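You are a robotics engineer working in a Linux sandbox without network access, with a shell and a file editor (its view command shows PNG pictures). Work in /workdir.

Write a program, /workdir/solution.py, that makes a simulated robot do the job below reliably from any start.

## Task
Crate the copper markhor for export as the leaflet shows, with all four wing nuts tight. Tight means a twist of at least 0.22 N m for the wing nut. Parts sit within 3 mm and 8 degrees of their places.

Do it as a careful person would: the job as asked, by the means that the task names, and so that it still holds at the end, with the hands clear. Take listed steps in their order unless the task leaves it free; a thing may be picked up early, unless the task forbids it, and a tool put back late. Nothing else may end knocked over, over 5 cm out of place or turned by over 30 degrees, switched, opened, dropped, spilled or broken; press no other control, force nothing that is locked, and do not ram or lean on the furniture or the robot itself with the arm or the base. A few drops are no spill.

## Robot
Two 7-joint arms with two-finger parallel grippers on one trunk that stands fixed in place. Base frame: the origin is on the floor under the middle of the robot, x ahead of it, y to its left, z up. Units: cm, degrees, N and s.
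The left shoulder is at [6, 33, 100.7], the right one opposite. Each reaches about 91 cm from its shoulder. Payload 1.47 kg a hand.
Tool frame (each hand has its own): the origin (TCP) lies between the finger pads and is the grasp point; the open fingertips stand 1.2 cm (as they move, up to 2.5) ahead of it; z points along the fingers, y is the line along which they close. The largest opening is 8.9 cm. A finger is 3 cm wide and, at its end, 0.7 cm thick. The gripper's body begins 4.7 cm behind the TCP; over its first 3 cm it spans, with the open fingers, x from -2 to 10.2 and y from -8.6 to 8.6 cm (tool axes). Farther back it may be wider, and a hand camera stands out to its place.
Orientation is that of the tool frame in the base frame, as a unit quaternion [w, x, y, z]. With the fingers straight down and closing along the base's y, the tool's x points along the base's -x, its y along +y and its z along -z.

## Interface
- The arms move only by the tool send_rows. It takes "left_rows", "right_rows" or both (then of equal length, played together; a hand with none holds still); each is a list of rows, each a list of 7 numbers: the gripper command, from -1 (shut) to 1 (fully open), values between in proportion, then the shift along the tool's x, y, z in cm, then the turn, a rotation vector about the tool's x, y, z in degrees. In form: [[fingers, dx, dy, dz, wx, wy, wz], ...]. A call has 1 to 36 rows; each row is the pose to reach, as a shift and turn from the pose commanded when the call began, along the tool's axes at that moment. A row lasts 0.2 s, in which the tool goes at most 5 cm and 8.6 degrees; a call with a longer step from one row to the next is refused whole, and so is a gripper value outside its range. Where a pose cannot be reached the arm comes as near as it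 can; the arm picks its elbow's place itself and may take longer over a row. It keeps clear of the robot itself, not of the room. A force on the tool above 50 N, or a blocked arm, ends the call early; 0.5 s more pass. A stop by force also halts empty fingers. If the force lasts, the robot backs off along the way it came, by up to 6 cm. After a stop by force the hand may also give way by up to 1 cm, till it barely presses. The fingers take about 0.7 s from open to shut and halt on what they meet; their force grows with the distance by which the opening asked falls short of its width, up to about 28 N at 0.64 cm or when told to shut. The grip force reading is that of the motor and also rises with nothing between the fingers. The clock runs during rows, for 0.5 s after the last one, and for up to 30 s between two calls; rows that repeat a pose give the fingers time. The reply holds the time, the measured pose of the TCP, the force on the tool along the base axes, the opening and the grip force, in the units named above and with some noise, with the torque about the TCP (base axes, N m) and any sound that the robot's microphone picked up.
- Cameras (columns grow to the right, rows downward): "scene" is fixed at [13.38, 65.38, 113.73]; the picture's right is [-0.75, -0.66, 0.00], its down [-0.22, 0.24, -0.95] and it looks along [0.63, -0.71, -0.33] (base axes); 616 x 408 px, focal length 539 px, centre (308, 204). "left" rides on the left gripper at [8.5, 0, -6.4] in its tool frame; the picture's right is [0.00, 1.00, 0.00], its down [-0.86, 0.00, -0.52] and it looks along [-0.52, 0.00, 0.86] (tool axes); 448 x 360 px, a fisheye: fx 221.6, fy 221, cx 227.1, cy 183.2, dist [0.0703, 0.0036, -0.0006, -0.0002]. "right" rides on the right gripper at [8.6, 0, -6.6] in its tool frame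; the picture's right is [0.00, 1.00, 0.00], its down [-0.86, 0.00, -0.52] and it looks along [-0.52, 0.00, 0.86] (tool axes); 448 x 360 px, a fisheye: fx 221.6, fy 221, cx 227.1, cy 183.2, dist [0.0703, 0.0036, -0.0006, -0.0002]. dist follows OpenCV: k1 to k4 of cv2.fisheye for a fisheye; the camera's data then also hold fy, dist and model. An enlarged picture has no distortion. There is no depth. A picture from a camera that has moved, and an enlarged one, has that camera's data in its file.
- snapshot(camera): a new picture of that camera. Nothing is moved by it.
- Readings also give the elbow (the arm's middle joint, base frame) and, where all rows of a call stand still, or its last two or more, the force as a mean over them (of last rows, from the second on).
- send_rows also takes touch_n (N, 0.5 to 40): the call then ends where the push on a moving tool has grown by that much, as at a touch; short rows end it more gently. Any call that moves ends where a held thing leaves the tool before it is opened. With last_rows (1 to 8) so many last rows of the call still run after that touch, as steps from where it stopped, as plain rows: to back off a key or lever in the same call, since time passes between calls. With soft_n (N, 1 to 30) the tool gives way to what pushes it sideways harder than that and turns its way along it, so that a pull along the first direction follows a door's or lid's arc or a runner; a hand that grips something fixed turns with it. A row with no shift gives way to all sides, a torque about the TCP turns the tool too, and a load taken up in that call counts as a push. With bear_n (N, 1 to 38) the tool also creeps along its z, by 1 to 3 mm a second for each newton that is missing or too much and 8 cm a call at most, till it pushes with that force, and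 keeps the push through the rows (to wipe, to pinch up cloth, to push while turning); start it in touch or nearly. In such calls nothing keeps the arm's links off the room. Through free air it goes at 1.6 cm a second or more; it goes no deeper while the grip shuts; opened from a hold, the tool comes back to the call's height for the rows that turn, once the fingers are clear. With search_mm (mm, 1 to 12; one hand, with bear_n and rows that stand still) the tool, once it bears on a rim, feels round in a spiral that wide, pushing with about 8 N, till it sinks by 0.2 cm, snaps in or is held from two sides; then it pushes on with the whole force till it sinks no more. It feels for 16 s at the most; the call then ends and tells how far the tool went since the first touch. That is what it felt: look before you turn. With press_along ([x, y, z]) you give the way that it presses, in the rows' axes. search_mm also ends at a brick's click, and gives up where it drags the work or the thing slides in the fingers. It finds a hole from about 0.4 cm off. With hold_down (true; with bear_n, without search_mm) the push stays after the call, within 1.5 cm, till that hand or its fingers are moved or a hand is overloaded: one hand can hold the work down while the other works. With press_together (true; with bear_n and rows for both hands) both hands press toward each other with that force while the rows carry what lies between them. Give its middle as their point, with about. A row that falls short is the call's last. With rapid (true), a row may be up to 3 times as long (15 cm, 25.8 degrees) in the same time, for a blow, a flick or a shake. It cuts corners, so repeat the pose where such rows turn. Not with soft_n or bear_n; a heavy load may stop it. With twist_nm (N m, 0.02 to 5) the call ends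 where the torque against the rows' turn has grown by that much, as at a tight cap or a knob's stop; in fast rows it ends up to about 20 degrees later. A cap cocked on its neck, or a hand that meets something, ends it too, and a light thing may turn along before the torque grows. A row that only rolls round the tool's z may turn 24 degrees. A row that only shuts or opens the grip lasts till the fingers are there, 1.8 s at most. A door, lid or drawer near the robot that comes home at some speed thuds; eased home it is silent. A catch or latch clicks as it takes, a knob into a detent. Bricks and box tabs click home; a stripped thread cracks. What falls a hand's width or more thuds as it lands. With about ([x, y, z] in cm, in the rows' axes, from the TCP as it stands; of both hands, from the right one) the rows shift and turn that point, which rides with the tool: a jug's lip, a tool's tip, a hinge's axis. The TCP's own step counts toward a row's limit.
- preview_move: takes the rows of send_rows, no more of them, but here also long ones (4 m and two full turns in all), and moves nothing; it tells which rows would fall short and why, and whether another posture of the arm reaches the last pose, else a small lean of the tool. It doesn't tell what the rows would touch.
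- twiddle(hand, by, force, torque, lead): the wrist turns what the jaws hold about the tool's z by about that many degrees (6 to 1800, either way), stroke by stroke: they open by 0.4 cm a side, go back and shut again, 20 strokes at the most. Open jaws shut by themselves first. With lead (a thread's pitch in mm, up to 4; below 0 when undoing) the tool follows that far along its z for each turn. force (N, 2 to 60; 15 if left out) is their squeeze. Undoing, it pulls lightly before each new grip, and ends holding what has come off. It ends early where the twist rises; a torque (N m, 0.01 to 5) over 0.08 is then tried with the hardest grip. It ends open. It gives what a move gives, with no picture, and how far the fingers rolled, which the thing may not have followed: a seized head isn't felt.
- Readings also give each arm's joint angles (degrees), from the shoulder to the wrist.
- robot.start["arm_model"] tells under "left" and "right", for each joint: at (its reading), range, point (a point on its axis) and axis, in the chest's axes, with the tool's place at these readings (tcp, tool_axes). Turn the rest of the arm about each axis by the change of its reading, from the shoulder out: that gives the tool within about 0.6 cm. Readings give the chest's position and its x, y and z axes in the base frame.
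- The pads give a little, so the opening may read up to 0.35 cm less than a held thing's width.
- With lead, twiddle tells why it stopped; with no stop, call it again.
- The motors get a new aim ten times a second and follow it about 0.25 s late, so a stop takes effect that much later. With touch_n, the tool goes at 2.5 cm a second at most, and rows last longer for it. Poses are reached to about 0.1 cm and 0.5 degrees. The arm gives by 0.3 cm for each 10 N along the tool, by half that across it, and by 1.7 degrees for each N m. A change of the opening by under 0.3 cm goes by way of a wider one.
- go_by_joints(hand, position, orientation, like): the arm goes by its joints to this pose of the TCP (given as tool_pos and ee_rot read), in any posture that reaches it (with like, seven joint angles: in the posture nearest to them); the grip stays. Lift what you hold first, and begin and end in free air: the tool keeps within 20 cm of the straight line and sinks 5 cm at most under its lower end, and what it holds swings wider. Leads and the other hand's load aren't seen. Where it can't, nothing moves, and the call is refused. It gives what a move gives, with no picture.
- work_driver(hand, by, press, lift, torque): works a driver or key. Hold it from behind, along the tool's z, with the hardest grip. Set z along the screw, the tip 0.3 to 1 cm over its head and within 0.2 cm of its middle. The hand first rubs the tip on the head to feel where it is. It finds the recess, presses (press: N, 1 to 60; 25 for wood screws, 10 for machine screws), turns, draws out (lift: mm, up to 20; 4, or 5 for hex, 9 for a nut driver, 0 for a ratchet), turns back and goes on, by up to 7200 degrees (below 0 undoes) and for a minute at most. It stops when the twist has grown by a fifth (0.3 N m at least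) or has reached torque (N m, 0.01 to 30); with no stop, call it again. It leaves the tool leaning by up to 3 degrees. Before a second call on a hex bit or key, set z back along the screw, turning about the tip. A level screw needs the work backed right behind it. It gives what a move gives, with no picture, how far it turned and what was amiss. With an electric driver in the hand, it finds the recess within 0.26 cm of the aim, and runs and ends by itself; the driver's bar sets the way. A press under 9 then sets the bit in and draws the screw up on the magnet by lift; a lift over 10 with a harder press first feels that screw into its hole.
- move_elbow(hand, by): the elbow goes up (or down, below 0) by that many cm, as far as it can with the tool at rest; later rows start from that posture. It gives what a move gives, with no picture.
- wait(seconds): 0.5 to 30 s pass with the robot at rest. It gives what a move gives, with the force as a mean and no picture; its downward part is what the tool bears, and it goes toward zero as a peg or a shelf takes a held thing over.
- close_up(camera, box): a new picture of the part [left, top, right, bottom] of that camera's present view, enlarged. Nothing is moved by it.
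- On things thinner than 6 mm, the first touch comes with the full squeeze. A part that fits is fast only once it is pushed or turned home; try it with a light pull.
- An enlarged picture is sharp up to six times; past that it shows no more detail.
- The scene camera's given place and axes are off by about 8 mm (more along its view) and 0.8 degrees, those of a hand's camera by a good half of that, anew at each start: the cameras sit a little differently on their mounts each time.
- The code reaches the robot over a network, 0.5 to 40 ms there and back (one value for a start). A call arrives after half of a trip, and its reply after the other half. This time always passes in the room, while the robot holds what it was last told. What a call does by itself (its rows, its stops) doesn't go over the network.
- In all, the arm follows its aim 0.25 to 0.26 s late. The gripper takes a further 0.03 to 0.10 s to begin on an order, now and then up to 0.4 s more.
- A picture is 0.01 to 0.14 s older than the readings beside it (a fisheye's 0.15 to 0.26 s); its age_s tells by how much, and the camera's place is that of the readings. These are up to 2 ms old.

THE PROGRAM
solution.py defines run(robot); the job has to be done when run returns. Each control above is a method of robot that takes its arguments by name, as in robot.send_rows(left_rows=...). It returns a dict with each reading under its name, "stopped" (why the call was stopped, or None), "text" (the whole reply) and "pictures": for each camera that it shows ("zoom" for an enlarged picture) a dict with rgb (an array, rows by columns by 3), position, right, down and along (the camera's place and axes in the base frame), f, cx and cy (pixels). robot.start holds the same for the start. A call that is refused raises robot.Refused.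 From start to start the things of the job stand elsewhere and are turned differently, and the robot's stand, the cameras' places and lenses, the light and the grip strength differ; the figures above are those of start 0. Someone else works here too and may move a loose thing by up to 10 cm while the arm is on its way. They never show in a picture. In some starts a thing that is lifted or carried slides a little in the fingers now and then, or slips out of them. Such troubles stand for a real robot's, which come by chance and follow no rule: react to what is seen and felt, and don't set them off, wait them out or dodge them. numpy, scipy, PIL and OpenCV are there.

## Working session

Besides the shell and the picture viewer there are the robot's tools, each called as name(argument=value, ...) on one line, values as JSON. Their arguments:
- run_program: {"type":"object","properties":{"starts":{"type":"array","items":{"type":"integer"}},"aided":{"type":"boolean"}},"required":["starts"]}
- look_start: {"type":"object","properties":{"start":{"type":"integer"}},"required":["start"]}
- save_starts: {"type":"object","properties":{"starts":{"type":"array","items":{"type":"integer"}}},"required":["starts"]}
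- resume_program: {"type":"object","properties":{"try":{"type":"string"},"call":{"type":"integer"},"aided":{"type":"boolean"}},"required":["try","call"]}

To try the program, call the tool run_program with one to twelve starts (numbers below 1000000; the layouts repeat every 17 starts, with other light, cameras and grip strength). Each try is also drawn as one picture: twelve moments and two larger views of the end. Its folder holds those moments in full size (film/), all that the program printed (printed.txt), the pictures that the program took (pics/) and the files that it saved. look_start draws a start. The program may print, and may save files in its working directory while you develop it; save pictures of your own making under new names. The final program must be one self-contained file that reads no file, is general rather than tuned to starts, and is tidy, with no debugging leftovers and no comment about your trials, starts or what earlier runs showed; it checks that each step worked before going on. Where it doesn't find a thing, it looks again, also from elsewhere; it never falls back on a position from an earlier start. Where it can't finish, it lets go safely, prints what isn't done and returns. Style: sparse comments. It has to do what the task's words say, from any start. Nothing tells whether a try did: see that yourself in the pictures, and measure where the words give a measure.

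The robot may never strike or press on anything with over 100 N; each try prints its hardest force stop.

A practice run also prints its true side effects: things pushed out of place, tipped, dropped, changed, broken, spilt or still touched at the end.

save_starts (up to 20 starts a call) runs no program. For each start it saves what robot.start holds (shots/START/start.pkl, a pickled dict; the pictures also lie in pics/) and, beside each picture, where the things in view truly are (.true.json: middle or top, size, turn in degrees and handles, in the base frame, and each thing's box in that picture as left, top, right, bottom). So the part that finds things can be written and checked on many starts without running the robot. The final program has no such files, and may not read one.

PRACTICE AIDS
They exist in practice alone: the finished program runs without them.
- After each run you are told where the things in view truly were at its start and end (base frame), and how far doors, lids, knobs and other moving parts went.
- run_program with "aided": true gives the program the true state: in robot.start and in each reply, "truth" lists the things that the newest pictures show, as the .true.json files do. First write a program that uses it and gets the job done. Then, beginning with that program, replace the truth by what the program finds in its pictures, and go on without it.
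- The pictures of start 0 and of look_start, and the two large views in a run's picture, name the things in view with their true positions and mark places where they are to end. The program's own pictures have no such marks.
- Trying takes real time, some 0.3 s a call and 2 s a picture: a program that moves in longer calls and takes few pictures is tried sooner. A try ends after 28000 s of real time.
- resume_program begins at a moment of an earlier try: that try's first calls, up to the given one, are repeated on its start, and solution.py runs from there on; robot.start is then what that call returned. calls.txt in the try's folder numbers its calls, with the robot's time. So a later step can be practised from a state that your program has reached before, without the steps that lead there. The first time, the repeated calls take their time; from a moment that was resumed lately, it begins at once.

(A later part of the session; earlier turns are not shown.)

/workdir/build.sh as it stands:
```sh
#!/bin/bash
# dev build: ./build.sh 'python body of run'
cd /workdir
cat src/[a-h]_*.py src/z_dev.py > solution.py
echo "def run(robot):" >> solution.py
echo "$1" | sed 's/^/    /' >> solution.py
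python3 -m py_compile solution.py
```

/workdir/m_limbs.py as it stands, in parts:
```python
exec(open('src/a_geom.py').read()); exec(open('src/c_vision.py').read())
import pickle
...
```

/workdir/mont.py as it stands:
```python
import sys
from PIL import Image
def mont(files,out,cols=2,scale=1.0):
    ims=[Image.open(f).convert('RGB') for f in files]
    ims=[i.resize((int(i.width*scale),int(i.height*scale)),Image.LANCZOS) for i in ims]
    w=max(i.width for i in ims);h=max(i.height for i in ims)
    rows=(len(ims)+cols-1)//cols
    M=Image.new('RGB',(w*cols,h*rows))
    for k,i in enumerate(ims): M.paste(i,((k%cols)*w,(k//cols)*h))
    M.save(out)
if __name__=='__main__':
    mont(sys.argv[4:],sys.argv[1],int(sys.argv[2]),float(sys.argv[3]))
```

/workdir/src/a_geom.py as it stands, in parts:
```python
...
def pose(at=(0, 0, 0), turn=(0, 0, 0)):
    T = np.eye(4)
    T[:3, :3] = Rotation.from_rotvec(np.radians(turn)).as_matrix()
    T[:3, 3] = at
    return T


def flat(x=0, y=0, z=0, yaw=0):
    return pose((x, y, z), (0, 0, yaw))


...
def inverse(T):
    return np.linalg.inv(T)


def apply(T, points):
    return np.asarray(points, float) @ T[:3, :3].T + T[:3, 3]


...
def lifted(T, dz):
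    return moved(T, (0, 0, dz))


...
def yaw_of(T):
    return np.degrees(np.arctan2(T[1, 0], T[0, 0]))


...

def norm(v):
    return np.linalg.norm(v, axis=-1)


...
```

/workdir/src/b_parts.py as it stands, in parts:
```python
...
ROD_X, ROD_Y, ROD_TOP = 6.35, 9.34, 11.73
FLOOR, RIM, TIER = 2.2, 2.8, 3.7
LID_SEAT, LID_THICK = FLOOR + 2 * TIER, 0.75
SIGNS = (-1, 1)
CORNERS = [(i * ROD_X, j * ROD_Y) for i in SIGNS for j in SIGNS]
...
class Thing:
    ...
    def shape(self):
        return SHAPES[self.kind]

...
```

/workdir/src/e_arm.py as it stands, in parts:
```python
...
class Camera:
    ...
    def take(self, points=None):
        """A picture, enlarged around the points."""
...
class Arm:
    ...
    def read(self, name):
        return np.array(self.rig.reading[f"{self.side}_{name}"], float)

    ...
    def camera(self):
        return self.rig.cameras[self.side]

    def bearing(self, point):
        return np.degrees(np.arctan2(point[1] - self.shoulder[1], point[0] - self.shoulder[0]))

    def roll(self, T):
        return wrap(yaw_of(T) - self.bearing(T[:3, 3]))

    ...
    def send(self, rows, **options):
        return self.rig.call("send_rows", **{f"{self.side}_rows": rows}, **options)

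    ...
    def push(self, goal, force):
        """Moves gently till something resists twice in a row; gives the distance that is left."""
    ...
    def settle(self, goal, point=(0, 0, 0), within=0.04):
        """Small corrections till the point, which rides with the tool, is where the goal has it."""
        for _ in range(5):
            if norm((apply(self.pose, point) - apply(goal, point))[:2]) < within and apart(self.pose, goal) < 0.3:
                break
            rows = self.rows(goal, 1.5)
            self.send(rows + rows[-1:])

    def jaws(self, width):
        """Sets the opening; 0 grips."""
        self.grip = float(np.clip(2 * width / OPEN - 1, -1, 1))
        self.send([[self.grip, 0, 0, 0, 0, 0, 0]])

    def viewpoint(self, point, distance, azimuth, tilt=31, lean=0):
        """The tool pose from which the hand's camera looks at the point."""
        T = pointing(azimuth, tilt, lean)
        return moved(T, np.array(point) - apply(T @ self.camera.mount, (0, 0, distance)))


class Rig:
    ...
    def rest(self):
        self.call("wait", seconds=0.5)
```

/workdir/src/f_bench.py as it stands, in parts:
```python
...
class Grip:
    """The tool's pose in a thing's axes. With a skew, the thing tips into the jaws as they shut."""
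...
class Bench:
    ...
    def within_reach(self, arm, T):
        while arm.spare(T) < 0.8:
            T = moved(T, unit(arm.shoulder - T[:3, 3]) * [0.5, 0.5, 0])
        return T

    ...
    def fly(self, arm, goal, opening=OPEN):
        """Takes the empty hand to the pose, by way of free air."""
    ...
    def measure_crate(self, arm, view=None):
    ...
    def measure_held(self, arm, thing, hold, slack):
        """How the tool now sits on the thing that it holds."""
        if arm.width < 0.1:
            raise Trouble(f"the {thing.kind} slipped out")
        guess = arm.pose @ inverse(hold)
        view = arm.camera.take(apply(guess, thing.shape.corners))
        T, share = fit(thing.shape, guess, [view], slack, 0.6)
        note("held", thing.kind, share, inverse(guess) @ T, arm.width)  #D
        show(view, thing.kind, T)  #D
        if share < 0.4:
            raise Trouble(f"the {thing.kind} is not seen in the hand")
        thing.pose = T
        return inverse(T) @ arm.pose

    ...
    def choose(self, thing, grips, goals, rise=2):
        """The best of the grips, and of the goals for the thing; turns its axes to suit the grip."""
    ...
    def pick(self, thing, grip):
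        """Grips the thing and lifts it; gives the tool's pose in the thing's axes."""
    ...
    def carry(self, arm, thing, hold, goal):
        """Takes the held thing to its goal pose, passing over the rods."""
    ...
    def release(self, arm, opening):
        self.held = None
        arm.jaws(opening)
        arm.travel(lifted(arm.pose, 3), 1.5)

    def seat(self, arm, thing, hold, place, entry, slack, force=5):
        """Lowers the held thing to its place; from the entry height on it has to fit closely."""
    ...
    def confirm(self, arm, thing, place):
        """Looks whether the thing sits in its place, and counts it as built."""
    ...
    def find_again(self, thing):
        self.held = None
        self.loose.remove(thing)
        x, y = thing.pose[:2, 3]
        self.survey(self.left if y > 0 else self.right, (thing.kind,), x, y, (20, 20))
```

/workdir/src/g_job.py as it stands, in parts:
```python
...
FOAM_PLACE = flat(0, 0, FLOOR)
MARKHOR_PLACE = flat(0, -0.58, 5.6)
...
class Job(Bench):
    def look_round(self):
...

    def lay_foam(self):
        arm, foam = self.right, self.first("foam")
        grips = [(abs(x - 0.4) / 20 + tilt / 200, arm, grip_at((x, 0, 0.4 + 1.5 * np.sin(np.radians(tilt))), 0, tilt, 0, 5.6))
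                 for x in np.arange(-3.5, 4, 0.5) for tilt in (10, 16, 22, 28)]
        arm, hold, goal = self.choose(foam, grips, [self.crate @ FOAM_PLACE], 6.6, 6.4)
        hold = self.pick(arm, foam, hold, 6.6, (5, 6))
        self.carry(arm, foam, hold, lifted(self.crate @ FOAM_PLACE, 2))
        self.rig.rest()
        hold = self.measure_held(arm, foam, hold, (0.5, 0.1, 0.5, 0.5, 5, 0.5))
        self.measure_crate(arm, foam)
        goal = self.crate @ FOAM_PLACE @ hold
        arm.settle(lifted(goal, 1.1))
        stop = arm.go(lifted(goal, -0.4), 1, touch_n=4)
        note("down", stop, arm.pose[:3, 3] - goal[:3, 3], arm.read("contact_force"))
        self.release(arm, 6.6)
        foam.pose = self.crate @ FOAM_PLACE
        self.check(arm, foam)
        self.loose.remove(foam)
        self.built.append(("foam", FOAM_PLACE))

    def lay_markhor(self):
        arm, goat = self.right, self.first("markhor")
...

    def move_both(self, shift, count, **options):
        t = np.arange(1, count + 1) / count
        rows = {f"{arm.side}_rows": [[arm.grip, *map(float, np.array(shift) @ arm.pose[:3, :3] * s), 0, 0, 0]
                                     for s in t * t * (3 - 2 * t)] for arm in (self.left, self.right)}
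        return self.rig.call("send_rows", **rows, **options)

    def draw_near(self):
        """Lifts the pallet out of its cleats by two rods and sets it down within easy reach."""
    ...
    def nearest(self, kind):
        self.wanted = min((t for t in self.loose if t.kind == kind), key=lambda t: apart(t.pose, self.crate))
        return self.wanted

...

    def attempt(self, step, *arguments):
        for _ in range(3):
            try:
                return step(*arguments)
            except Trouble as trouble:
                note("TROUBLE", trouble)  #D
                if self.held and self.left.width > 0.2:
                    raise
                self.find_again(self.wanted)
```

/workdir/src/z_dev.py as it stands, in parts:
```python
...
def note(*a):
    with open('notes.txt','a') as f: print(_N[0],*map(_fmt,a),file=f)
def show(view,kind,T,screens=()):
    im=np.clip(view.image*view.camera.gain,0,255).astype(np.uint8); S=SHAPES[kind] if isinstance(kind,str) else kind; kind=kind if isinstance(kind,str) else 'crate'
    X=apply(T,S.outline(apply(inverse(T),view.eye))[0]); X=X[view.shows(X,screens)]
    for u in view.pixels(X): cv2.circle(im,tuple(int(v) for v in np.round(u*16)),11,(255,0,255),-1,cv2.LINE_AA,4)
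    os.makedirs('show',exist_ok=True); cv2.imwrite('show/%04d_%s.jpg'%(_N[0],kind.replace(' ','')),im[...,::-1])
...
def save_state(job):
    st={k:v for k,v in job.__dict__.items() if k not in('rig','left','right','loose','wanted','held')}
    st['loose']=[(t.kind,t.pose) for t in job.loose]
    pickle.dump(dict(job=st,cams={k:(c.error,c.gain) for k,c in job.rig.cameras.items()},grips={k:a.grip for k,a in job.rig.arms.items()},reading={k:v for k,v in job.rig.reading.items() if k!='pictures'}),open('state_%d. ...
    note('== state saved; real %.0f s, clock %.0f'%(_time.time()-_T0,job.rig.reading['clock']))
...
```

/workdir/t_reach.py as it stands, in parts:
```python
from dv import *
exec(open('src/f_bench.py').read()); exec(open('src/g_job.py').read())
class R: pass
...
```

View /workdir/tmp/a.png

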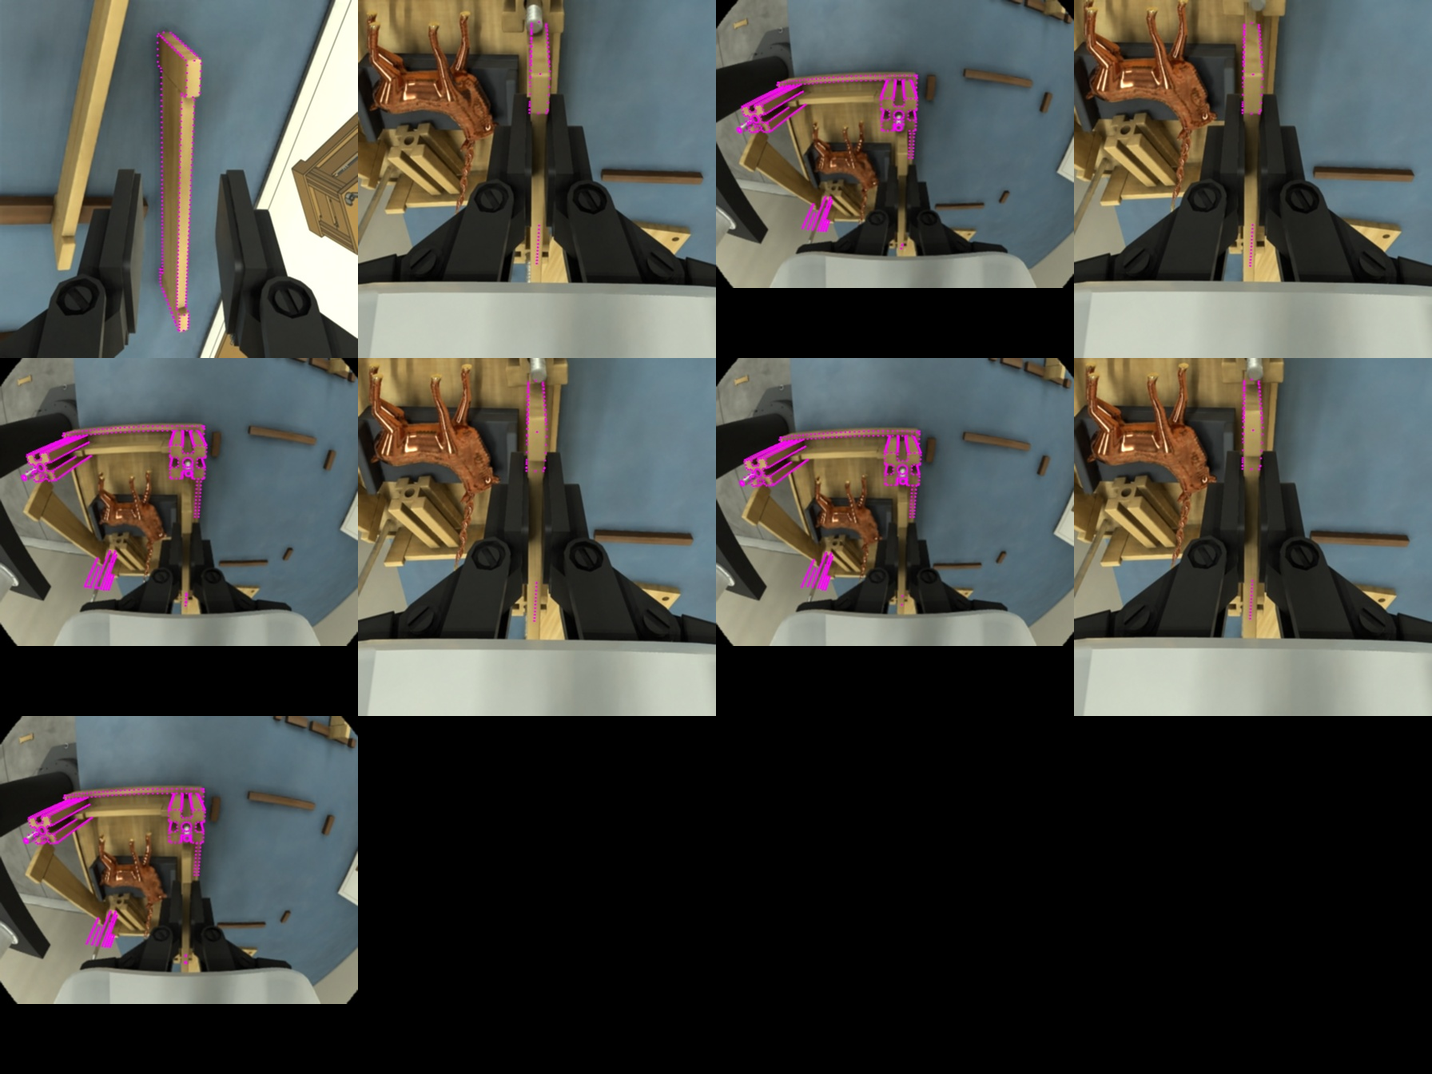

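```bash
cd /workdir; python3 - <<'E'
p='src/g_job.py'; s=open(p).read()
a=s.index("    def lay_foam"); b=s.index("    def move_both")
s=s[:a]+'''    def lay_foam(self):
        foam = self.nearest("foam")
        grips = [Grip(self.right, (x, 0, 0.4 + 1.5 * sine(tilt)), 5.6, tilt, abs(x - 0.4) / 20 + tilt / 200, 1.0)
                 for x in np.arange(-3.5, 4, 0.5) for tilt in (10, 16, 22, 28)]
        grip, _ = self.choose(foam, grips, [self.crate @ FOAM_PLACE])
        hold = self.pick(foam, grip)
        self.seat(grip.arm, foam, hold, FOAM_PLACE, 1.0, (0.5, 0.1, 0.5, 0.5, 5, 0.5), 4)
        self.release(grip.arm, 6.6)
        self.confirm(grip.arm, foam, FOAM_PLACE)

    def lay_markhor(self):
        goat = self.nearest("markhor")
        grips = [Grip(self.right, (-1.95, 4.37, -0.96 + 1.5 * sine(tilt)), 6.5, tilt, abs(tilt - 16) / 100, 1.3)
                 for tilt in (10, 16, 22)]
        grip, _ = self.choose(goat, grips, [self.crate @ MARKHOR_PLACE])
        hold = self.pick(goat, grip)
        self.seat(grip.arm, goat, hold, MARKHOR_PLACE, 1.0, (0.5, 0.5, 0.5, 8, 8, 8), 2.5)
        self.release(grip.arm, 7.5)
        self.confirm(grip.arm, goat, MARKHOR_PLACE)

'''+s[b:]
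a=s.index("    def attempt")
s=s[:a]+'''    def look_at_crate(self, arm):
        self.fly(arm, self.within_reach(arm, arm.viewpoint(apply(self.crate, (0, 0, 5)), 28, 0)), arm.width)
        self.rig.rest()
        self.measure_crate(arm)

    def set_lid(self):
        lid = self.nearest("lid")
        self.look_at_crate(self.right)
        grips = [Grip(self.right, (3, 0, 0.95 + 1.5 * sine(abs(tilt)) + 2.0 * sine(abs(lean))), 2.72, tilt,
                      abs(tilt) / 150 + abs(lean) / 40, 1.6, lean=lean)
                 for tilt in range(-30, 31, 10) for lean in range(-24, 25, 4)]
        goals = [self.crate @ flat(0, 0, LID_SEAT, turn) for turn in (90, -90)]
        grip, goal = self.choose(lid, grips, goals, rise=4)
        arm, place = grip.arm, inverse(self.crate) @ goal
        hold = self.pick(lid, grip)
        self.seat(arm, lid, hold, place, ROD_TOP - LID_SEAT, (0.3, 0.1, 0.2, 1, 2, 1))
        self.release(arm, 4.3)
        self.confirm(arm, lid, place)

    def set_nut(self, corner):
        arm, nut = self.right, self.nearest("wing nut")
        self.look_at_crate(arm)
        top = flat(*corner, ROD_TOP)
        facing = arm.bearing(apply(self.crate, top[:3, 3])) - yaw_of(self.crate)
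        grips = [Grip(arm, (0, 0, 1.0), 0.26, 0, 0, 1.8)]
        grip, goal = self.choose(nut, grips, [self.crate @ top @ flat(yaw=facing + 145)])
        hold = self.pick(nut, grip)
        place = inverse(self.crate) @ goal
        self.carry(arm, nut, hold, lifted(goal, 0.6))
        self.rig.rest()
        hold = self.measure_held(arm, nut, hold, (0.3, 0.05, 0.1, 0.3, 2, 0.5))
        self.measure_crate(arm)
        goal = self.crate @ place @ hold
        arm.settle(lifted(goal, 0.3), inverse(hold)[:3, 3])
        arm.push(lifted(goal, -0.8), 2.5)

        def tell(what):
            note(what, arm.pose[:3, 3] - goal[:3, 3], arm.roll(arm.pose), arm.width, arm.read("contact_force"), arm.read("wrist_torque"))
        tell("touch")
        stopped = arm.send([[-1, 0, 0, 0, 0, 0, 8.5 * k] for k in range(1, 37)], bear_n=3, twist_nm=0.2)
        tell("first")
        show(arm.camera.take(apply(nut.pose, 1.5 * nut.shape.corners)), "wing nut", arm.pose @ inverse(hold))
        note("pull", arm.push(lifted(arm.pose, 0.6), 3))
        tell("pulled")
        arm.send([[-1, 0, 0, 0, 0, 0, 0]] * 3, bear_n=1)
        self.held = None
        for stroke in range(20):
            arm.jaws(4.4)
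            back = min(360, 165 - arm.roll(arm.pose))
            arm.send([[arm.grip, 0, 0, 0, 0, 0, -back * k / 15] for k in range(1, 16)])
            arm.jaws(0)
            tell("regrip")
            stopped = arm.send([[-1, 0, 0, 0, 0, 0, 10 * k] for k in range(1, 34)], bear_n=1.5, twist_nm=0.2)
            tell("stroke")
            if stopped:
                note(stopped)
                break
        self.rig.rest()
        tell("rest")
        for _ in range(6):
            arm.send([[-1, 0, 0, 0, 0, 0, 1], [-1, 0, 0, 0, 0, 0, 1], [-1, 0, 0, 0, 0, 0, 1]])
            tell("step")
            if abs(arm.read("wrist_torque")[2]) > 0.35:
                break
        self.release(arm, 3)
        self.confirm(arm, nut, flat(*corner, LID_SEAT + LID_THICK, yaw_of(arm.pose) - yaw_of(self.crate)))

    def attempt(self, step, *arguments):
        for _ in range(3):
            try:
                step(*arguments)
                save_state(self)  #D
                return
            except Trouble as trouble:
                note("TROUBLE", trouble)  #D
                if self.held and "slipped" not in str(trouble):
                    raise
                self.find_again(self.wanted)

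    def work(self):
        self.look_round()
        self.attempt(self.lay_foam)
        self.attempt(self.lay_markhor)
        self.draw_near()
        for corner in CORNERS[::-1]:
            self.attempt(self.set_post, corner)
        for z in FLOOR, FLOOR + TIER:
            for side in SIGNS:
                self.attempt(self.set_slat, "long slat", flat(side * ROD_X, 0, z, 90))
            for side in SIGNS:
                self.attempt(self.set_slat, "short slat", flat(0, side * ROD_Y, z))
        self.attempt(self.set_lid)
        for corner in CORNERS[:1]:
            self.attempt(self.set_nut, corner)


'''
open(p,'w').write(s)
p='src/a_geom.py'; s=open(p).read()
s=s.replace('''def norm(v):''','''def sine(angle):
    return np.sin(np.radians(angle))


def norm(v):''')
open(p,'w').write(s)
p='src/f_bench.py'; s=open(p).read()
s=s.replace("        if arm.width < 0.1:","        if arm.width < 0.08:")
open(p,'w').write(s)
E
cat > rep.sh <<'E'
#!/bin/bash
# notes of a run (default the newest), montage of its overlays
cd /workdir; d=$(ls -d runs/${1}* | tail -1); echo $d; grep -v "^[0-9]* found" $d/notes.txt | grep -E "${G:-.}" | tail -${T:-1000} | cut -c1-${W:-130}
ls $d/show/*.jpg >/dev/null 2>&1 && python3 mont.py tmp/a.png ${C:-4} ${S:-0.8} $(ls $d/show/*${F}*.jpg | tail -${N:-12})
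E
./build.sh 'job=make_job(robot)
try: job.work()
except Trouble as t: print("FAILED",t)'
```

```text
(no output)
```

run_program(starts=[1,2,3,6])

```text
start 1: the program crashed; ended at 394 s after 302 calls; force stops 0; side effects: cr long1 is still touched; picture: runs/019_start1/film.png
truly, at the start (base frame, cm): foam bed middle [58.2, 3.6, 75.6], turned -89.0 degrees; copper markhor miniature middle [56.1, -9.0, 76.0], turned 2.0 degrees; grooved post middle [57.6, 18.8, 77.7], turned -113.0 degrees; grooved post middle [69.0, 14.6, 77.7], turned -87.0 degrees; grooved post middle [66.4, 19.5, 77.7], turned -51.0 degrees; grooved post middle [58.3, 11.1, 77.7], turned -65.0 degrees; long slat middle [72.3, 28.1, 75.8], turned -82.0 degrees; long slat middle [77.0, 25.0, 75.8], turned -90.0 degrees; long slat middle [80.5, 25.0, 75.8], turned -90.0 degrees; long slat middle [84.0, 25.0, 75.8], turned -90.0 degrees; short slat middle [56.0, 31.5, 75.8], turned -90.0 degrees; short slat middle [59.5, 31.5, 75.8], turned -90.0 degrees; short slat middle [63.0, 31.5, 75.8], turned -90.0 degrees; short slat middle [66.5, 31.5, 75.8], turned -90.0 degrees; crate lid middle [75.1, -32.7, 75.2], turned -114.0 degrees; wing nut middle [55.7, -25.4, 74.9], turned -124.0 degrees
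truly, at the end (base frame, cm): foam bed middle [57.5, -4.8, 77.8], turned -90.0 degrees; copper markhor miniature middle [57.4, -5.3, 79.6], turned 0.0 degrees; grooved post middle [51.2, 4.6, 79.9], turned -91.0 degrees; grooved post middle [63.8, -14.2, 79.9], turned 0.0 degrees; grooved post middle [51.2, -14.2, 79.9], turned -91.0 degrees; grooved post middle [64.0, 4.5, 79.9], turned 0.0 degrees; long slat middle [72.3, 28.1, 75.8], turned -82.0 degrees; long slat middle [67.7, 9.2, 88.8], turned 7.0 degrees; long slat middle [80.5, 25.0, 75.8], turned -90.0 degrees; long slat middle [84.0, 25.0, 75.8], turned -90.0 degrees; short slat middle [56.0, 31.5, 75.8], turned -90.0 degrees; short slat middle [59.5, 31.5, 75.8], turned -90.0 degrees; short slat middle [63.0, 31.5, 75.8], turned -90.0 degrees; short slat middle [66.5, 31.5, 75.8], turned -90.0 degrees; crate lid middle [75.1, -32.7, 75.2], turned -114.0 degrees; wing nut middle [55.7, -25.4, 74.9], turned -124.0 degrees
Traceback (most recent call last):
  File "solution.py", line 1256, in run
    try: job.work()
         ~~~~~~~~^^
  File "solution.py", line 1200, in work
    self.attempt(self.set_slat, "long slat", flat(side * ROD_X, 0, z, 90))
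    ~~~~~~~~~~~~^^^^^^^^^^^^^^^^^^^^^^^^^^^^^^^^^^^^^^^^^^^^^^^^^^^^^^^^^^
  File "solution.py", line 1182, in attempt
    step(*arguments)
    ~~~~^^^^^^^^^^^^
  File "solution.py", line 1108, in set_slat
    self.seat(arm, slat, hold, place, LID_SEAT - place[2, 3], (0.3, 0.05, 0.3, 0.3, 2, 0.5))
    ~~~~~~~~~^^^^^^^^^^^^^^^^^^^^^^^^^^^^^^^^^^^^^^^^^^^^^^^^^^^^^^^^^^^^^^^^^^^^^^^^^^^^^^^
  File "solution.py", line 964, in seat
    arm.settle(lifted(top, 0.3), inverse(hold)[:3, 3])
    ~~~~~~~~~~^^^^^^^^^^^^^^^^^^^^^^^^^^^^^^^^^^^^^^^^
  File "solution.py", line 646, in settle
    self.send(rows + rows[-1:])
    ~~~~~~~~~^^^^^^^^^^^^^^^^^^
  File "solution.py", line 598, in send
    return self.rig.call("send_rows", **{f"{self.side}_rows": rows}, **options)
           ~~~~~~~~~~~~~^^^^^^^^^^^^^^^^^^^^^^^^^^^^^^^^^^^^^^^^^^^^^^^^^^^^^^^
  File "solution.py", line 669, in call
    self.reading = getattr(self.robot, name)(**arguments)
                   ~~~~~~~~~~~~~~~~~~~~~~~~~^^^^^^^^^^^^^
  File "solution.py", line 1233, in f
    r=getattr(s.r,name)(**k); _N[0]+=1
Refused: the rows must be a list of 1 to 36 entries

start 2: the program ran to its end; ended at 644 s after 489 calls; force stops 0; side effects: cr long3 is still touched; picture: runs/019_start2/film.png
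truly, at the start (base frame, cm): foam bed middle [57.6, 9.3, 75.6], turned -81.0 degrees; copper markhor miniature middle [57.7, -10.9, 76.0], turned 6.0 degrees; grooved post middle [55.4, 21.6, 77.7], turned -116.0 degrees; grooved post middle [71.6, 10.8, 77.7], turned -86.0 degrees; grooved post middle [69.8, 16.3, 77.7], turned -67.0 degrees; grooved post middle [63.6, 19.0, 77.7], turned -121.0 degrees; long slat middle [73.5, 25.0, 75.8], turned -90.0 degrees; long slat middle [77.0, 25.0, 75.8], turned -90.0 degrees; long slat middle [80.5, 25.0, 75.8], turned -90.0 degrees; long slat middle [84.0, 25.0, 75.8], turned -90.0 degrees; short slat middle [56.0, 31.5, 75.8], turned -90.0 degrees; short slat middle [59.5, 31.5, 75.8], turned -90.0 degrees; short slat middle [63.0, 31.5, 75.8], turned -90.0 degrees; short slat middle [66.5, 31.5, 75.8], turned -90.0 degrees; crate lid middle [77.3, -30.7, 75.2], turned -71.0 degrees; wing nut middle [59.8, -22.5, 74.9], turned -85.0 degrees
truly, at the end (base frame, cm): foam bed middle [57.4, -4.9, 77.8], turned -89.0 degrees; copper markhor miniature middle [57.4, -5.4, 79.6], turned 1.0 degrees; grooved post middle [51.2, -14.4, 79.9], turned -179.0 degrees; grooved post middle [63.6, 4.5, 79.9], turned -94.0 degrees; grooved post middle [64.0, -14.2, 79.9], turned -89.0 degrees; grooved post middle [50.9, 4.4, 79.9], turned -86.0 degrees; long slat middle [51.1, -5.0, 78.0], turned -89.0 degrees; long slat middle [63.8, -4.8, 78.0], turned -89.0 degrees; long slat middle [51.1, -5.1, 81.7], turned 91.0 degrees; long slat middle [63.5, -4.9, 87.2], turned -90.0 degrees; short slat middle [56.7, 10.2, 74.3], turned -168.0 degrees; short slat middle [57.5, -14.4, 78.0], turned -179.0 degrees; short slat middle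 [57.3, 4.5, 78.0], turned 1.0 degrees; short slat middle [66.5, 31.5, 75.8], turned -90.0 degrees; crate lid middle [77.3, -30.7, 75.2], turned -71.0 degrees; wing nut middle [59.8, -22.5, 74.9], turned -85.0 degrees
FAILED the long slat does not go into its place

start 3: the program crashed; ended at 558 s after 433 calls; force stops 0; side effects: cr long3 is still touched; picture: runs/019_start3/film.png
truly, at the start (base frame, cm): foam bed middle [58.9, 4.8, 75.6], turned -93.0 degrees; copper markhor miniature middle [59.9, -8.1, 76.0], turned 0.0 degrees; grooved post middle [55.9, 20.4, 77.7], turned -98.0 degrees; grooved post middle [62.3, 19.8, 77.7], turned -122.0 degrees; grooved post middle [54.2, 14.6, 77.7], turned -51.0 degrees; grooved post middle [62.8, 11.0, 77.7], turned -103.0 degrees; long slat middle [69.7, 19.8, 75.8], turned -90.0 degrees; long slat middle [86.6, 16.3, 75.8], turned -90.0 degrees; long slat middle [76.7, 28.7, 75.8], turned -95.0 degrees; long slat middle [91.0, 18.0, 75.8], turned -105.0 degrees; short slat middle [56.0, 31.5, 75.8], turned -90.0 degrees; short slat middle [59.5, 31.5, 75.8], turned -90.0 degrees; short slat middle [63.0, 31.5, 75.8], turned -90.0 degrees; short slat middle [66.5, 31.5, 75.8], turned -90.0 degrees; crate lid middle [86.8, -31.3, 75.2], turned -88.0 degrees; wing nut middle [71.3, -20.6, 74.9], turned -102.0 degrees
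truly, at the end (base frame, cm): foam bed middle [57.7, -5.0, 77.8], turned -90.0 degrees; copper markhor miniature middle [57.6, -5.4, 79.6], turned 0.0 degrees; grooved post middle [51.3, -14.4, 79.9], turned 178.0 degrees; grooved post middle [51.4, 4.4, 79.9], turned -89.0 degrees; grooved post middle [64.1, -14.5, 79.9], turned 0.0 degrees; grooved post middle [64.2, 4.4, 79.9], turned -90.0 degrees; long slat middle [51.3, -5.0, 78.0], turned -90.0 degrees; long slat middle [64.1, -5.0, 78.0], turned -90.0 degrees; long slat middle [51.7, -4.9, 83.6], turned 87.0 degrees; long slat middle [77.1, 14.3, 88.6], turned -41.0 degrees; short slat middle [57.6, -14.4, 78.0], turned 179.0 degrees; short slat middle [57.8, 4.4, 78.0], turned 0.0 degrees; short slat middle [63.0, 31.5, 75.8], turned -90.0 degrees; short slat middle [66.5, 31.5, 75.8], turned -90.0 degrees; crate lid middle [86.8, -31.3, 75.2], turned -88.0 degrees; wing nut middle [71.3, -20.6, 74.9], turned -102.0 degrees
Traceback (most recent call last):
  File "solution.py", line 1256, in run
    try: job.work()
         ~~~~~~~~^^
  File "solution.py", line 1200, in work
    self.attempt(self.set_slat, "long slat", flat(side * ROD_X, 0, z, 90))
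    ~~~~~~~~~~~~^^^^^^^^^^^^^^^^^^^^^^^^^^^^^^^^^^^^^^^^^^^^^^^^^^^^^^^^^^
  File "solution.py", line 1182, in attempt
    step(*arguments)
    ~~~~^^^^^^^^^^^^
  File "solution.py", line 1108, in set_slat
    self.seat(arm, slat, hold, place, LID_SEAT - place[2, 3], (0.3, 0.05, 0.3, 0.3, 2, 0.5))
    ~~~~~~~~~^^^^^^^^^^^^^^^^^^^^^^^^^^^^^^^^^^^^^^^^^^^^^^^^^^^^^^^^^^^^^^^^^^^^^^^^^^^^^^^
  File "solution.py", line 964, in seat
    arm.settle(lifted(top, 0.3), inverse(hold)[:3, 3])
    ~~~~~~~~~~^^^^^^^^^^^^^^^^^^^^^^^^^^^^^^^^^^^^^^^^
  File "solution.py", line 646, in settle
    self.send(rows + rows[-1:])
    ~~~~~~~~~^^^^^^^^^^^^^^^^^^
  File "solution.py", line 598, in send
    return self.rig.call("send_rows", **{f"{self.side}_rows": rows}, **options)
           ~~~~~~~~~~~~~^^^^^^^^^^^^^^^^^^^^^^^^^^^^^^^^^^^^^^^^^^^^^^^^^^^^^^^
  File "solution.py", line 669, in call
    self.reading = getattr(self.robot, name)(**arguments)
                   ~~~~~~~~~~~~~~~~~~~~~~~~~^^^^^^^^^^^^^
  File "solution.py", line 1233, in f
    r=getattr(s.r,name)(**k); _N[0]+=1
Refused: the rows must be a list of 1 to 36 entries

start 6: the program crashed; ended at 505 s after 383 calls; force stops 0; side effects: cr long1 is still touched; picture: runs/019_start6/film.png
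truly, at the start (base frame, cm): foam bed middle [57.8, 5.7, 75.6], turned -85.0 degrees; copper markhor miniature middle [59.3, -12.6, 76.0], turned 8.0 degrees; grooved post middle [53.8, 18.7, 77.7], turned -113.0 degrees; grooved post middle [52.6, 13.8, 77.7], turned -78.0 degrees; grooved post middle [68.5, 19.8, 77.7], turned -98.0 degrees; grooved post middle [66.0, 13.4, 77.7], turned -87.0 degrees; long slat middle [72.0, 22.5, 75.8], turned -91.0 degrees; long slat middle [87.9, 24.6, 75.8], turned -83.0 degrees; long slat middle [76.3, 26.8, 75.8], turned -96.0 degrees; long slat middle [92.5, 24.2, 75.8], turned -100.0 degrees; short slat middle [56.0, 31.5, 75.8], turned -90.0 degrees; short slat middle [59.5, 31.5, 75.8], turned -90.0 degrees; short slat middle [63.0, 31.5, 75.8], turned -90.0 degrees; short slat middle [66.5, 31.5, 75.8], turned -90.0 degrees; crate lid middle [73.4, -37.1, 75.2], turned -96.0 degrees; wing nut middle [58.7, -26.1, 74.9], turned -63.0 degrees
truly, at the end (base frame, cm): foam bed middle [57.3, -5.1, 77.8], turned -89.0 degrees; copper markhor miniature middle [57.3, -5.5, 79.6], turned 1.0 degrees; grooved post middle [50.8, 4.1, 79.9], turned -94.0 degrees; grooved post middle [63.6, 4.4, 79.9], turned 1.0 degrees; grooved post middle [51.0, -14.6, 79.9], turned -180.0 degrees; grooved post middle [63.8, -14.5, 79.9], turned -89.0 degrees; long slat middle [50.9, -5.2, 78.0], turned -89.0 degrees; long slat middle [74.4, 10.6, 89.9], turned 1.0 degrees; long slat middle [63.6, -5.0, 78.0], turned -89.0 degrees; long slat middle [92.5, 24.2, 75.8], turned -100.0 degrees; short slat middle [57.4, -14.5, 78.0], turned 180.0 degrees; short slat middle [57.3, 4.2, 78.0], turned 2.0 degrees; short slat middle [63.0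, 31.5, 75.8], turned -90.0 degrees; short slat middle [66.5, 31.5, 75.8], turned -90.0 degrees; crate lid middle [73.4, -37.1, 75.2], turned -96.0 degrees; wing nut middle [58.7, -26.1, 74.9], turned -63.0 degrees
Traceback (most recent call last):
  File "solution.py", line 1256, in run
    try: job.work()
         ~~~~~~~~^^
  File "solution.py", line 1200, in work
    self.attempt(self.set_slat, "long slat", flat(side * ROD_X, 0, z, 90))
    ~~~~~~~~~~~~^^^^^^^^^^^^^^^^^^^^^^^^^^^^^^^^^^^^^^^^^^^^^^^^^^^^^^^^^^
  File "solution.py", line 1182, in attempt
    step(*arguments)
    ~~~~^^^^^^^^^^^^
  File "solution.py", line 1108, in set_slat
    self.seat(arm, slat, hold, place, LID_SEAT - place[2, 3], (0.3, 0.05, 0.3, 0.3, 2, 0.5))
    ~~~~~~~~~^^^^^^^^^^^^^^^^^^^^^^^^^^^^^^^^^^^^^^^^^^^^^^^^^^^^^^^^^^^^^^^^^^^^^^^^^^^^^^^
  File "solution.py", line 964, in seat
    arm.settle(lifted(top, 0.3), inverse(hold)[:3, 3])
    ~~~~~~~~~~^^^^^^^^^^^^^^^^^^^^^^^^^^^^^^^^^^^^^^^^
  File "solution.py", line 646, in settle
    self.send(rows + rows[-1:])
    ~~~~~~~~~^^^^^^^^^^^^^^^^^^
  File "solution.py", line 598, in send
    return self.rig.call("send_rows", **{f"{self.side}_rows": rows}, **options)
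           ~~~~~~~~~~~~~^^^^^^^^^^^^^^^^^^^^^^^^^^^^^^^^^^^^^^^^^^^^^^^^^^^^^^^
  File "solution.py", line 669, in call
    self.reading = getattr(self.robot, name)(**arguments)
                   ~~~~~~~~~~~~~~~~~~~~~~~~~^^^^^^^^^^^^^
  File "solution.py", line 1233, in f
    r=getattr(s.r,name)(**k); _N[0]+=1
Refused: the rows must be a list of 1 to 36 entries
```

```bash
cd /workdir; for d in runs/019*; do echo $d; grep -E "TROUBLE|~" $d/notes.txt | cut -c1-140; grep "==" $d/notes.txt | tail -1; done
```

```text
runs/019_start1
166   ~ send_rows stopped in row 3 (left hand): it sank and bears again, or is held from two sides; the commanded pose is now the measured o
285 == state saved; real 320 s, clock 371
runs/019_start2
290   ~ send_rows stopped in row 3 (left hand): the held thing left the tool; the commanded pose is now the measured one []
290 TROUBLE something slipped out of the left hand
340   ~ send_rows stopped in row 14 (left hand): the held thing left the tool; the commanded pose is now the measured one []
340 TROUBLE something slipped out of the left hand
470   ~ send_rows stopped in row 3 (left hand): it sank and bears again, or is held from two sides; the commanded pose is now the measured o
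489 TROUBLE the long slat does not go into its place
439 == state saved; real 485 s, clock 585
runs/019_start3
242   ~ send_rows stopped in row 3 (left hand): it sank and bears again, or is held from two sides; the commanded pose is now the measured o
410 == state saved; real 473 s, clock 533
runs/019_start6
364 == state saved; real 409 s, clock 481
```

```bash
cd /workdir; T=6 ./rep.sh 019_start1; tail -16 runs/019_start1/texts.txt | grep -v close_up | cut -d'|' -f1,2,3,8,9 | cut -c1-250 | head -9;  tail -12 runs/019_start1/texts.txt | grep -v close_up | head -3 | cut -d'|' -f17- | cut -c1-600; T=22 ./rep.sh 019_start3; T=42 ./rep.sh 019_start2
```

```text
runs/019_start1
285 == state saved; real 320 s, clock 371
285 choose long slat left <5.40 0.00 4.17|180.0 0.0 0.0> <51.16 -4.83 76.04|-0.0 -0.0 -90.6> 0.65
291 check long slat 0.99 <0.00 0.04 0.00|0.0 0.0 0.0>
294 gripped long slat 0.57 <-0.06 0.08 0.01|-0.2 0.1 -0.1> [-0.30 0.00 0.80]
300 held long slat 0.99 <0.11 0.02 -0.04|-0.1 0.2 -0.2> 0.57
301 crate left 0.69 <57.53 -4.86 73.91|0.0 0.0 -0.5>
286 send_rows {} clock: 372.5 | left_tool_pos: [51.18, -14.09, 92.99] | left_ee_rot: [-0.006, -0.703, 0.711, -0.002] | left_joint angles: [37.0, 39.8, 14.2, 67.7, -8.9, 73.4, -40.0] | left_elbow: [23.34, 18.39, 120.0] 
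287 go_by_joints {'hand': 'left', 'position': [74.99361897889742, 30.300782305216746, 92.82476343812188], 'orientation': [4.3407896391239027e-17, 0.7089047457840301, 0.7053042332248401, 4.318742858219394e-17], 'like': [2.239415450495125, 52.705689396
288 send_rows {} clock: 376.9 | left_tool_pos: [74.97, 30.29, 92.86] | left_ee_rot: [0.0, 0.709, 0.705, 0.001] | left_gripper_force: 0.1 | left_joint angles: [3.2, 52.2, -2.2, 45.7, 1.7, 82.0, 91.4] 
289 send_rows {} clock: 378.2 | left_tool_pos: [77.0, 30.1, 83.94] | left_ee_rot: [0.0, 0.709, 0.705, 0.001] | left_joint angles: [3.3, 61.8, -2.4, 43.1, 2.1, 75.0, 91.4] | left_elbow: [34.24, 31.64, 109.64] 
290 wait {'seconds': 0.5} clock: 379.2 | left_tool_pos: [76.99, 30.1, 83.93] | left_ee_rot: [0.001, 0.709, 0.705, 0.002] | left_gripper_force: 0.1 | left_joint angles: [3.3, 61.7, -2.4, 43.3, 2.1, 74.9, 91.4] 
292 send_rows {} clock: 380.3 | left_tool_pos: [76.87, 30.3, 81.14] | left_ee_rot: [-0.003, 0.709, 0.705, -0.004] | left_joint angles: [3.1, 63.6, -2.3, 44.3, 2.3, 72.7, 91.1] | left_elbow: [34.51, 31.66, 109.19] 
293 send_rows {'touch_n': 5} clock: 382.1 | left_tool_pos: [77.01, 30.17, 78.05] | left_ee_rot: [0.001, 0.709, 0.705, 0.002] | left_joint angles: [3.4, 64.8, -2.5, 47.3, 2.4, 67.7, 91.2] | left_elbow: [34.55, 31.59, 108.48] 
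294 send_rows {} clock: 383.0 | left_tool_pos: [77.02, 30.17, 78.06] | left_ee_rot: [0.001, 0.708, 0.706, 0.002] | left_gripper_force: 27.0 | left_joint angles: [3.4, 64.8, -2.5, 47.3, 2.4, 67.7, 91.2] 
295 send_rows {} clock: 383.9 | left_tool_pos: [76.88, 30.23, 80.09] | left_ee_rot: [0.001, 0.708, 0.706, 0.002] | left_joint angles: [3.4, 62.9, -2.6, 47.5, 2.4, 69.5, 91.1] | left_elbow: [34.59, 31.48, 109.29] 
 right_gripper_force: 0.0 | right_joint angles: [-13.6, -24.6, -0.9, 133.4, 2.5, 61.7, -15.6] | right_elbow: [-1.03, -31.61, 129.56] | chest position: [-0.01, -0.0, 100.71] | chest axes: [[1.0, 0.0, 0.0], [0.0, 1.0, 0.0], [0.0, 0.0, 1.0]]
 right_elbow: [-1.03, -31.61, 129.56] | left joints allow a turn about the tool's z of: [280.0, -90.0] | chest position: [-0.02, -0.0, 100.71] | chest axes: [[1.0, 0.0, 0.0001], [0.0, 1.0, 0.0], [-0.0001, 0.0, 1.0]]
 right_elbow: [-1.03, -31.61, 129.56] | left joints allow a turn about the tool's z of: [280.0, -90.0] | chest position: [-0.01, -0.0, 100.71] | chest axes: [[1.0, 0.0, 0.0], [0.0, 1.0, 0.0], [0.0, 0.0, 1.0]]
runs/019_start3
366 choose long slat left <5.40 0.00 4.17|180.0 0.0 0.0> <51.45 -4.84 79.86|-0.0 -0.0 -90.3> 0.66
372 check long slat 0.80 <0.07 -0.04 0.01|0.0 0.0 -0.3>
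375 gripped long slat 0.60 <0.04 -0.29 0.16|0.7 0.1 0.3> [-6.60 1.10 0.70]
381 held long slat 0.71 <0.09 0.12 0.11|-0.1 -0.6 1.7> 0.60
382 crate left 0.65 <57.80 -4.96 73.95|0.0 0.0 -0.6>
387 aim [-0.03 0.06 0.35] [0.03 0.11 0.02]
391 down [-0.11 0.04 0.99] [0.00 0.50 -1.00]
394 held long slat 0.72 <-0.01 -0.02 -0.12|0.1 -0.1 0.4> 0.60
395 crate left 0.67 <57.80 -4.98 73.95|0.0 0.0 -0.7>
396 aim [-0.02 -0.03 0.18] [-0.46 0.13 0.32]
399 down [0.07 0.03 0.57] [0.00 0.20 -0.80]
402 held long slat 0.69 <0.07 -0.00 -0.07|0.0 0.4 -0.0> 0.60
403 crate left 0.66 <57.77 -5.04 73.99|0.0 0.0 -0.4>
403 aim [0.00 -0.01 0.50] [0.66 0.01 -0.42]
406 down [0.03 0.05 0.20] [0.60 0.90 0.50]
410 confirm long slat 0.76 <0.01 0.31 0.10|-0.2 -0.1 -2.0>
410 == state saved; real 473 s, clock 533
410 choose long slat left <5.40 -1.14 3.76|-140.0 -0.0 -0.0> <64.12 -5.09 79.89|0.0 0.0 89.6> 0.63
416 check long slat 0.96 <-0.08 0.11 -0.04|0.0 0.0 -0.1>
419 gripped long slat 0.62 <-0.08 0.12 0.06|0.2 -0.2 -0.1> [1.40 0.40 -0.60]
431 held long slat 0.91 <-0.01 -0.03 -0.10|0.0 -0.7 -0.4> 0.62
432 crate left 0.52 <57.58 -4.84 73.97|0.0 0.0 0.0>
runs/019_start2
386 == state saved; real 433 s, clock 519
386 choose short slat left <2.40 0.00 4.17|180.0 0.0 0.0> <57.20 4.29 76.10|0.0 0.0 0.6> 0.61
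392 check short slat 0.88 <-0.22 0.03 0.00|0.0 0.0 0.1>
395 gripped short slat 0.60 <0.02 -0.03 0.11|0.2 -0.1 -0.1> [1.70 0.40 0.20]
401 held short slat 0.98 <-0.00 0.03 0.09|0.0 -0.1 0.2> 0.60
402 crate left 0.74 <57.37 -4.85 73.94|0.0 0.0 0.6>
405 aim [0.03 0.01 0.25] [-0.22 -0.41 0.06]
407 down [-0.05 0.02 -0.05] [0.00 0.40 0.10]
411 confirm short slat 0.84 <0.00 0.04 -0.05|-0.1 -0.0 0.0>
411 == state saved; real 457 s, clock 550
411 choose long slat left <5.40 0.25 4.16|172.0 0.0 0.0> <51.02 -4.92 79.84|0.0 0.0 -89.4> 0.65
417 check long slat 0.96 <-0.31 -0.04 -0.00|0.0 0.0 0.1>
421 gripped long slat 0.62 <0.09 -0.09 -0.09|0.2 -0.0 0.4> [0.30 0.10 0.30]
427 held long slat 0.98 <-0.03 0.01 0.03|0.0 -0.2 0.1> 0.62
428 crate left 0.75 <57.29 -4.93 73.99|0.0 0.0 0.6>
433 aim [-0.00 0.04 0.25] [0.12 -0.06 -0.11]
435 down [0.02 -0.02 -0.15] [0.20 1.00 1.20]
439 confirm long slat 0.95 <0.00 0.03 -0.18|-0.1 -0.0 0.2>
439 == state saved; real 485 s, clock 585
439 choose long slat left <5.40 0.49 4.11|164.0 0.0 0.0> <63.64 -4.87 79.89|0.0 0.0 90.6> 0.63
445 check long slat 0.96 <-0.29 -0.08 -0.01|0.0 0.0 -0.0>
448 gripped long slat 0.65 <-0.13 -0.32 0.03|0.7 0.3 0.1> [-7.90 0.50 2.70]
454 held long slat 0.79 <0.27 0.13 0.12|-0.2 -0.2 1.9> 0.58
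455 crate left 0.61 <57.39 -4.99 73.91|0.0 0.0 1.0>
460 aim [-0.04 0.01 0.21] [0.16 0.12 0.37]
463 down [0.09 -0.06 0.50] [-0.20 -1.20 2.10]
466 held long slat 0.79 <0.02 -0.03 0.04|-0.1 0.2 -0.4> 0.58
467 crate left 0.66 <57.39 -4.98 73.94|0.0 0.0 1.1>
468 aim [0.00 -0.03 0.26] [-0.24 0.14 0.23]
469 caught [-0.05 0.07 -0.25] [-0.40 -0.80 0.60]
470   ~ send_rows stopped in row 3 (left hand): it sank and bears again, or is held from two sides; the commanded pose is now the 
470 searched [0.15 -0.04 -3.18] [-0.40 -1.00 0.50]
471 down [0.19 -0.02 0.51] [0.20 -0.70 -0.30]
474 held long slat 0.74 <0.13 0.01 0.03|-0.0 0.2 0.0> 0.58
475 crate left 0.68 <57.40 -4.96 73.96|0.0 0.0 1.1>
476 aim [0.04 0.02 0.38] [-0.31 -0.14 0.20]
479 down [0.11 0.15 0.49] [0.10 -0.90 0.50]
482 held long slat 0.81 <-0.02 -0.00 0.02|-0.0 0.1 -0.1> 0.58
483 crate left 0.64 <57.44 -4.90 73.91|0.0 0.0 1.4>
485 aim [-0.01 -0.01 0.29] [-0.09 -0.00 0.06]
488 down [-0.04 0.01 0.58] [0.40 0.30 0.60]
489 TROUBLE the long slat does not go into its place
```

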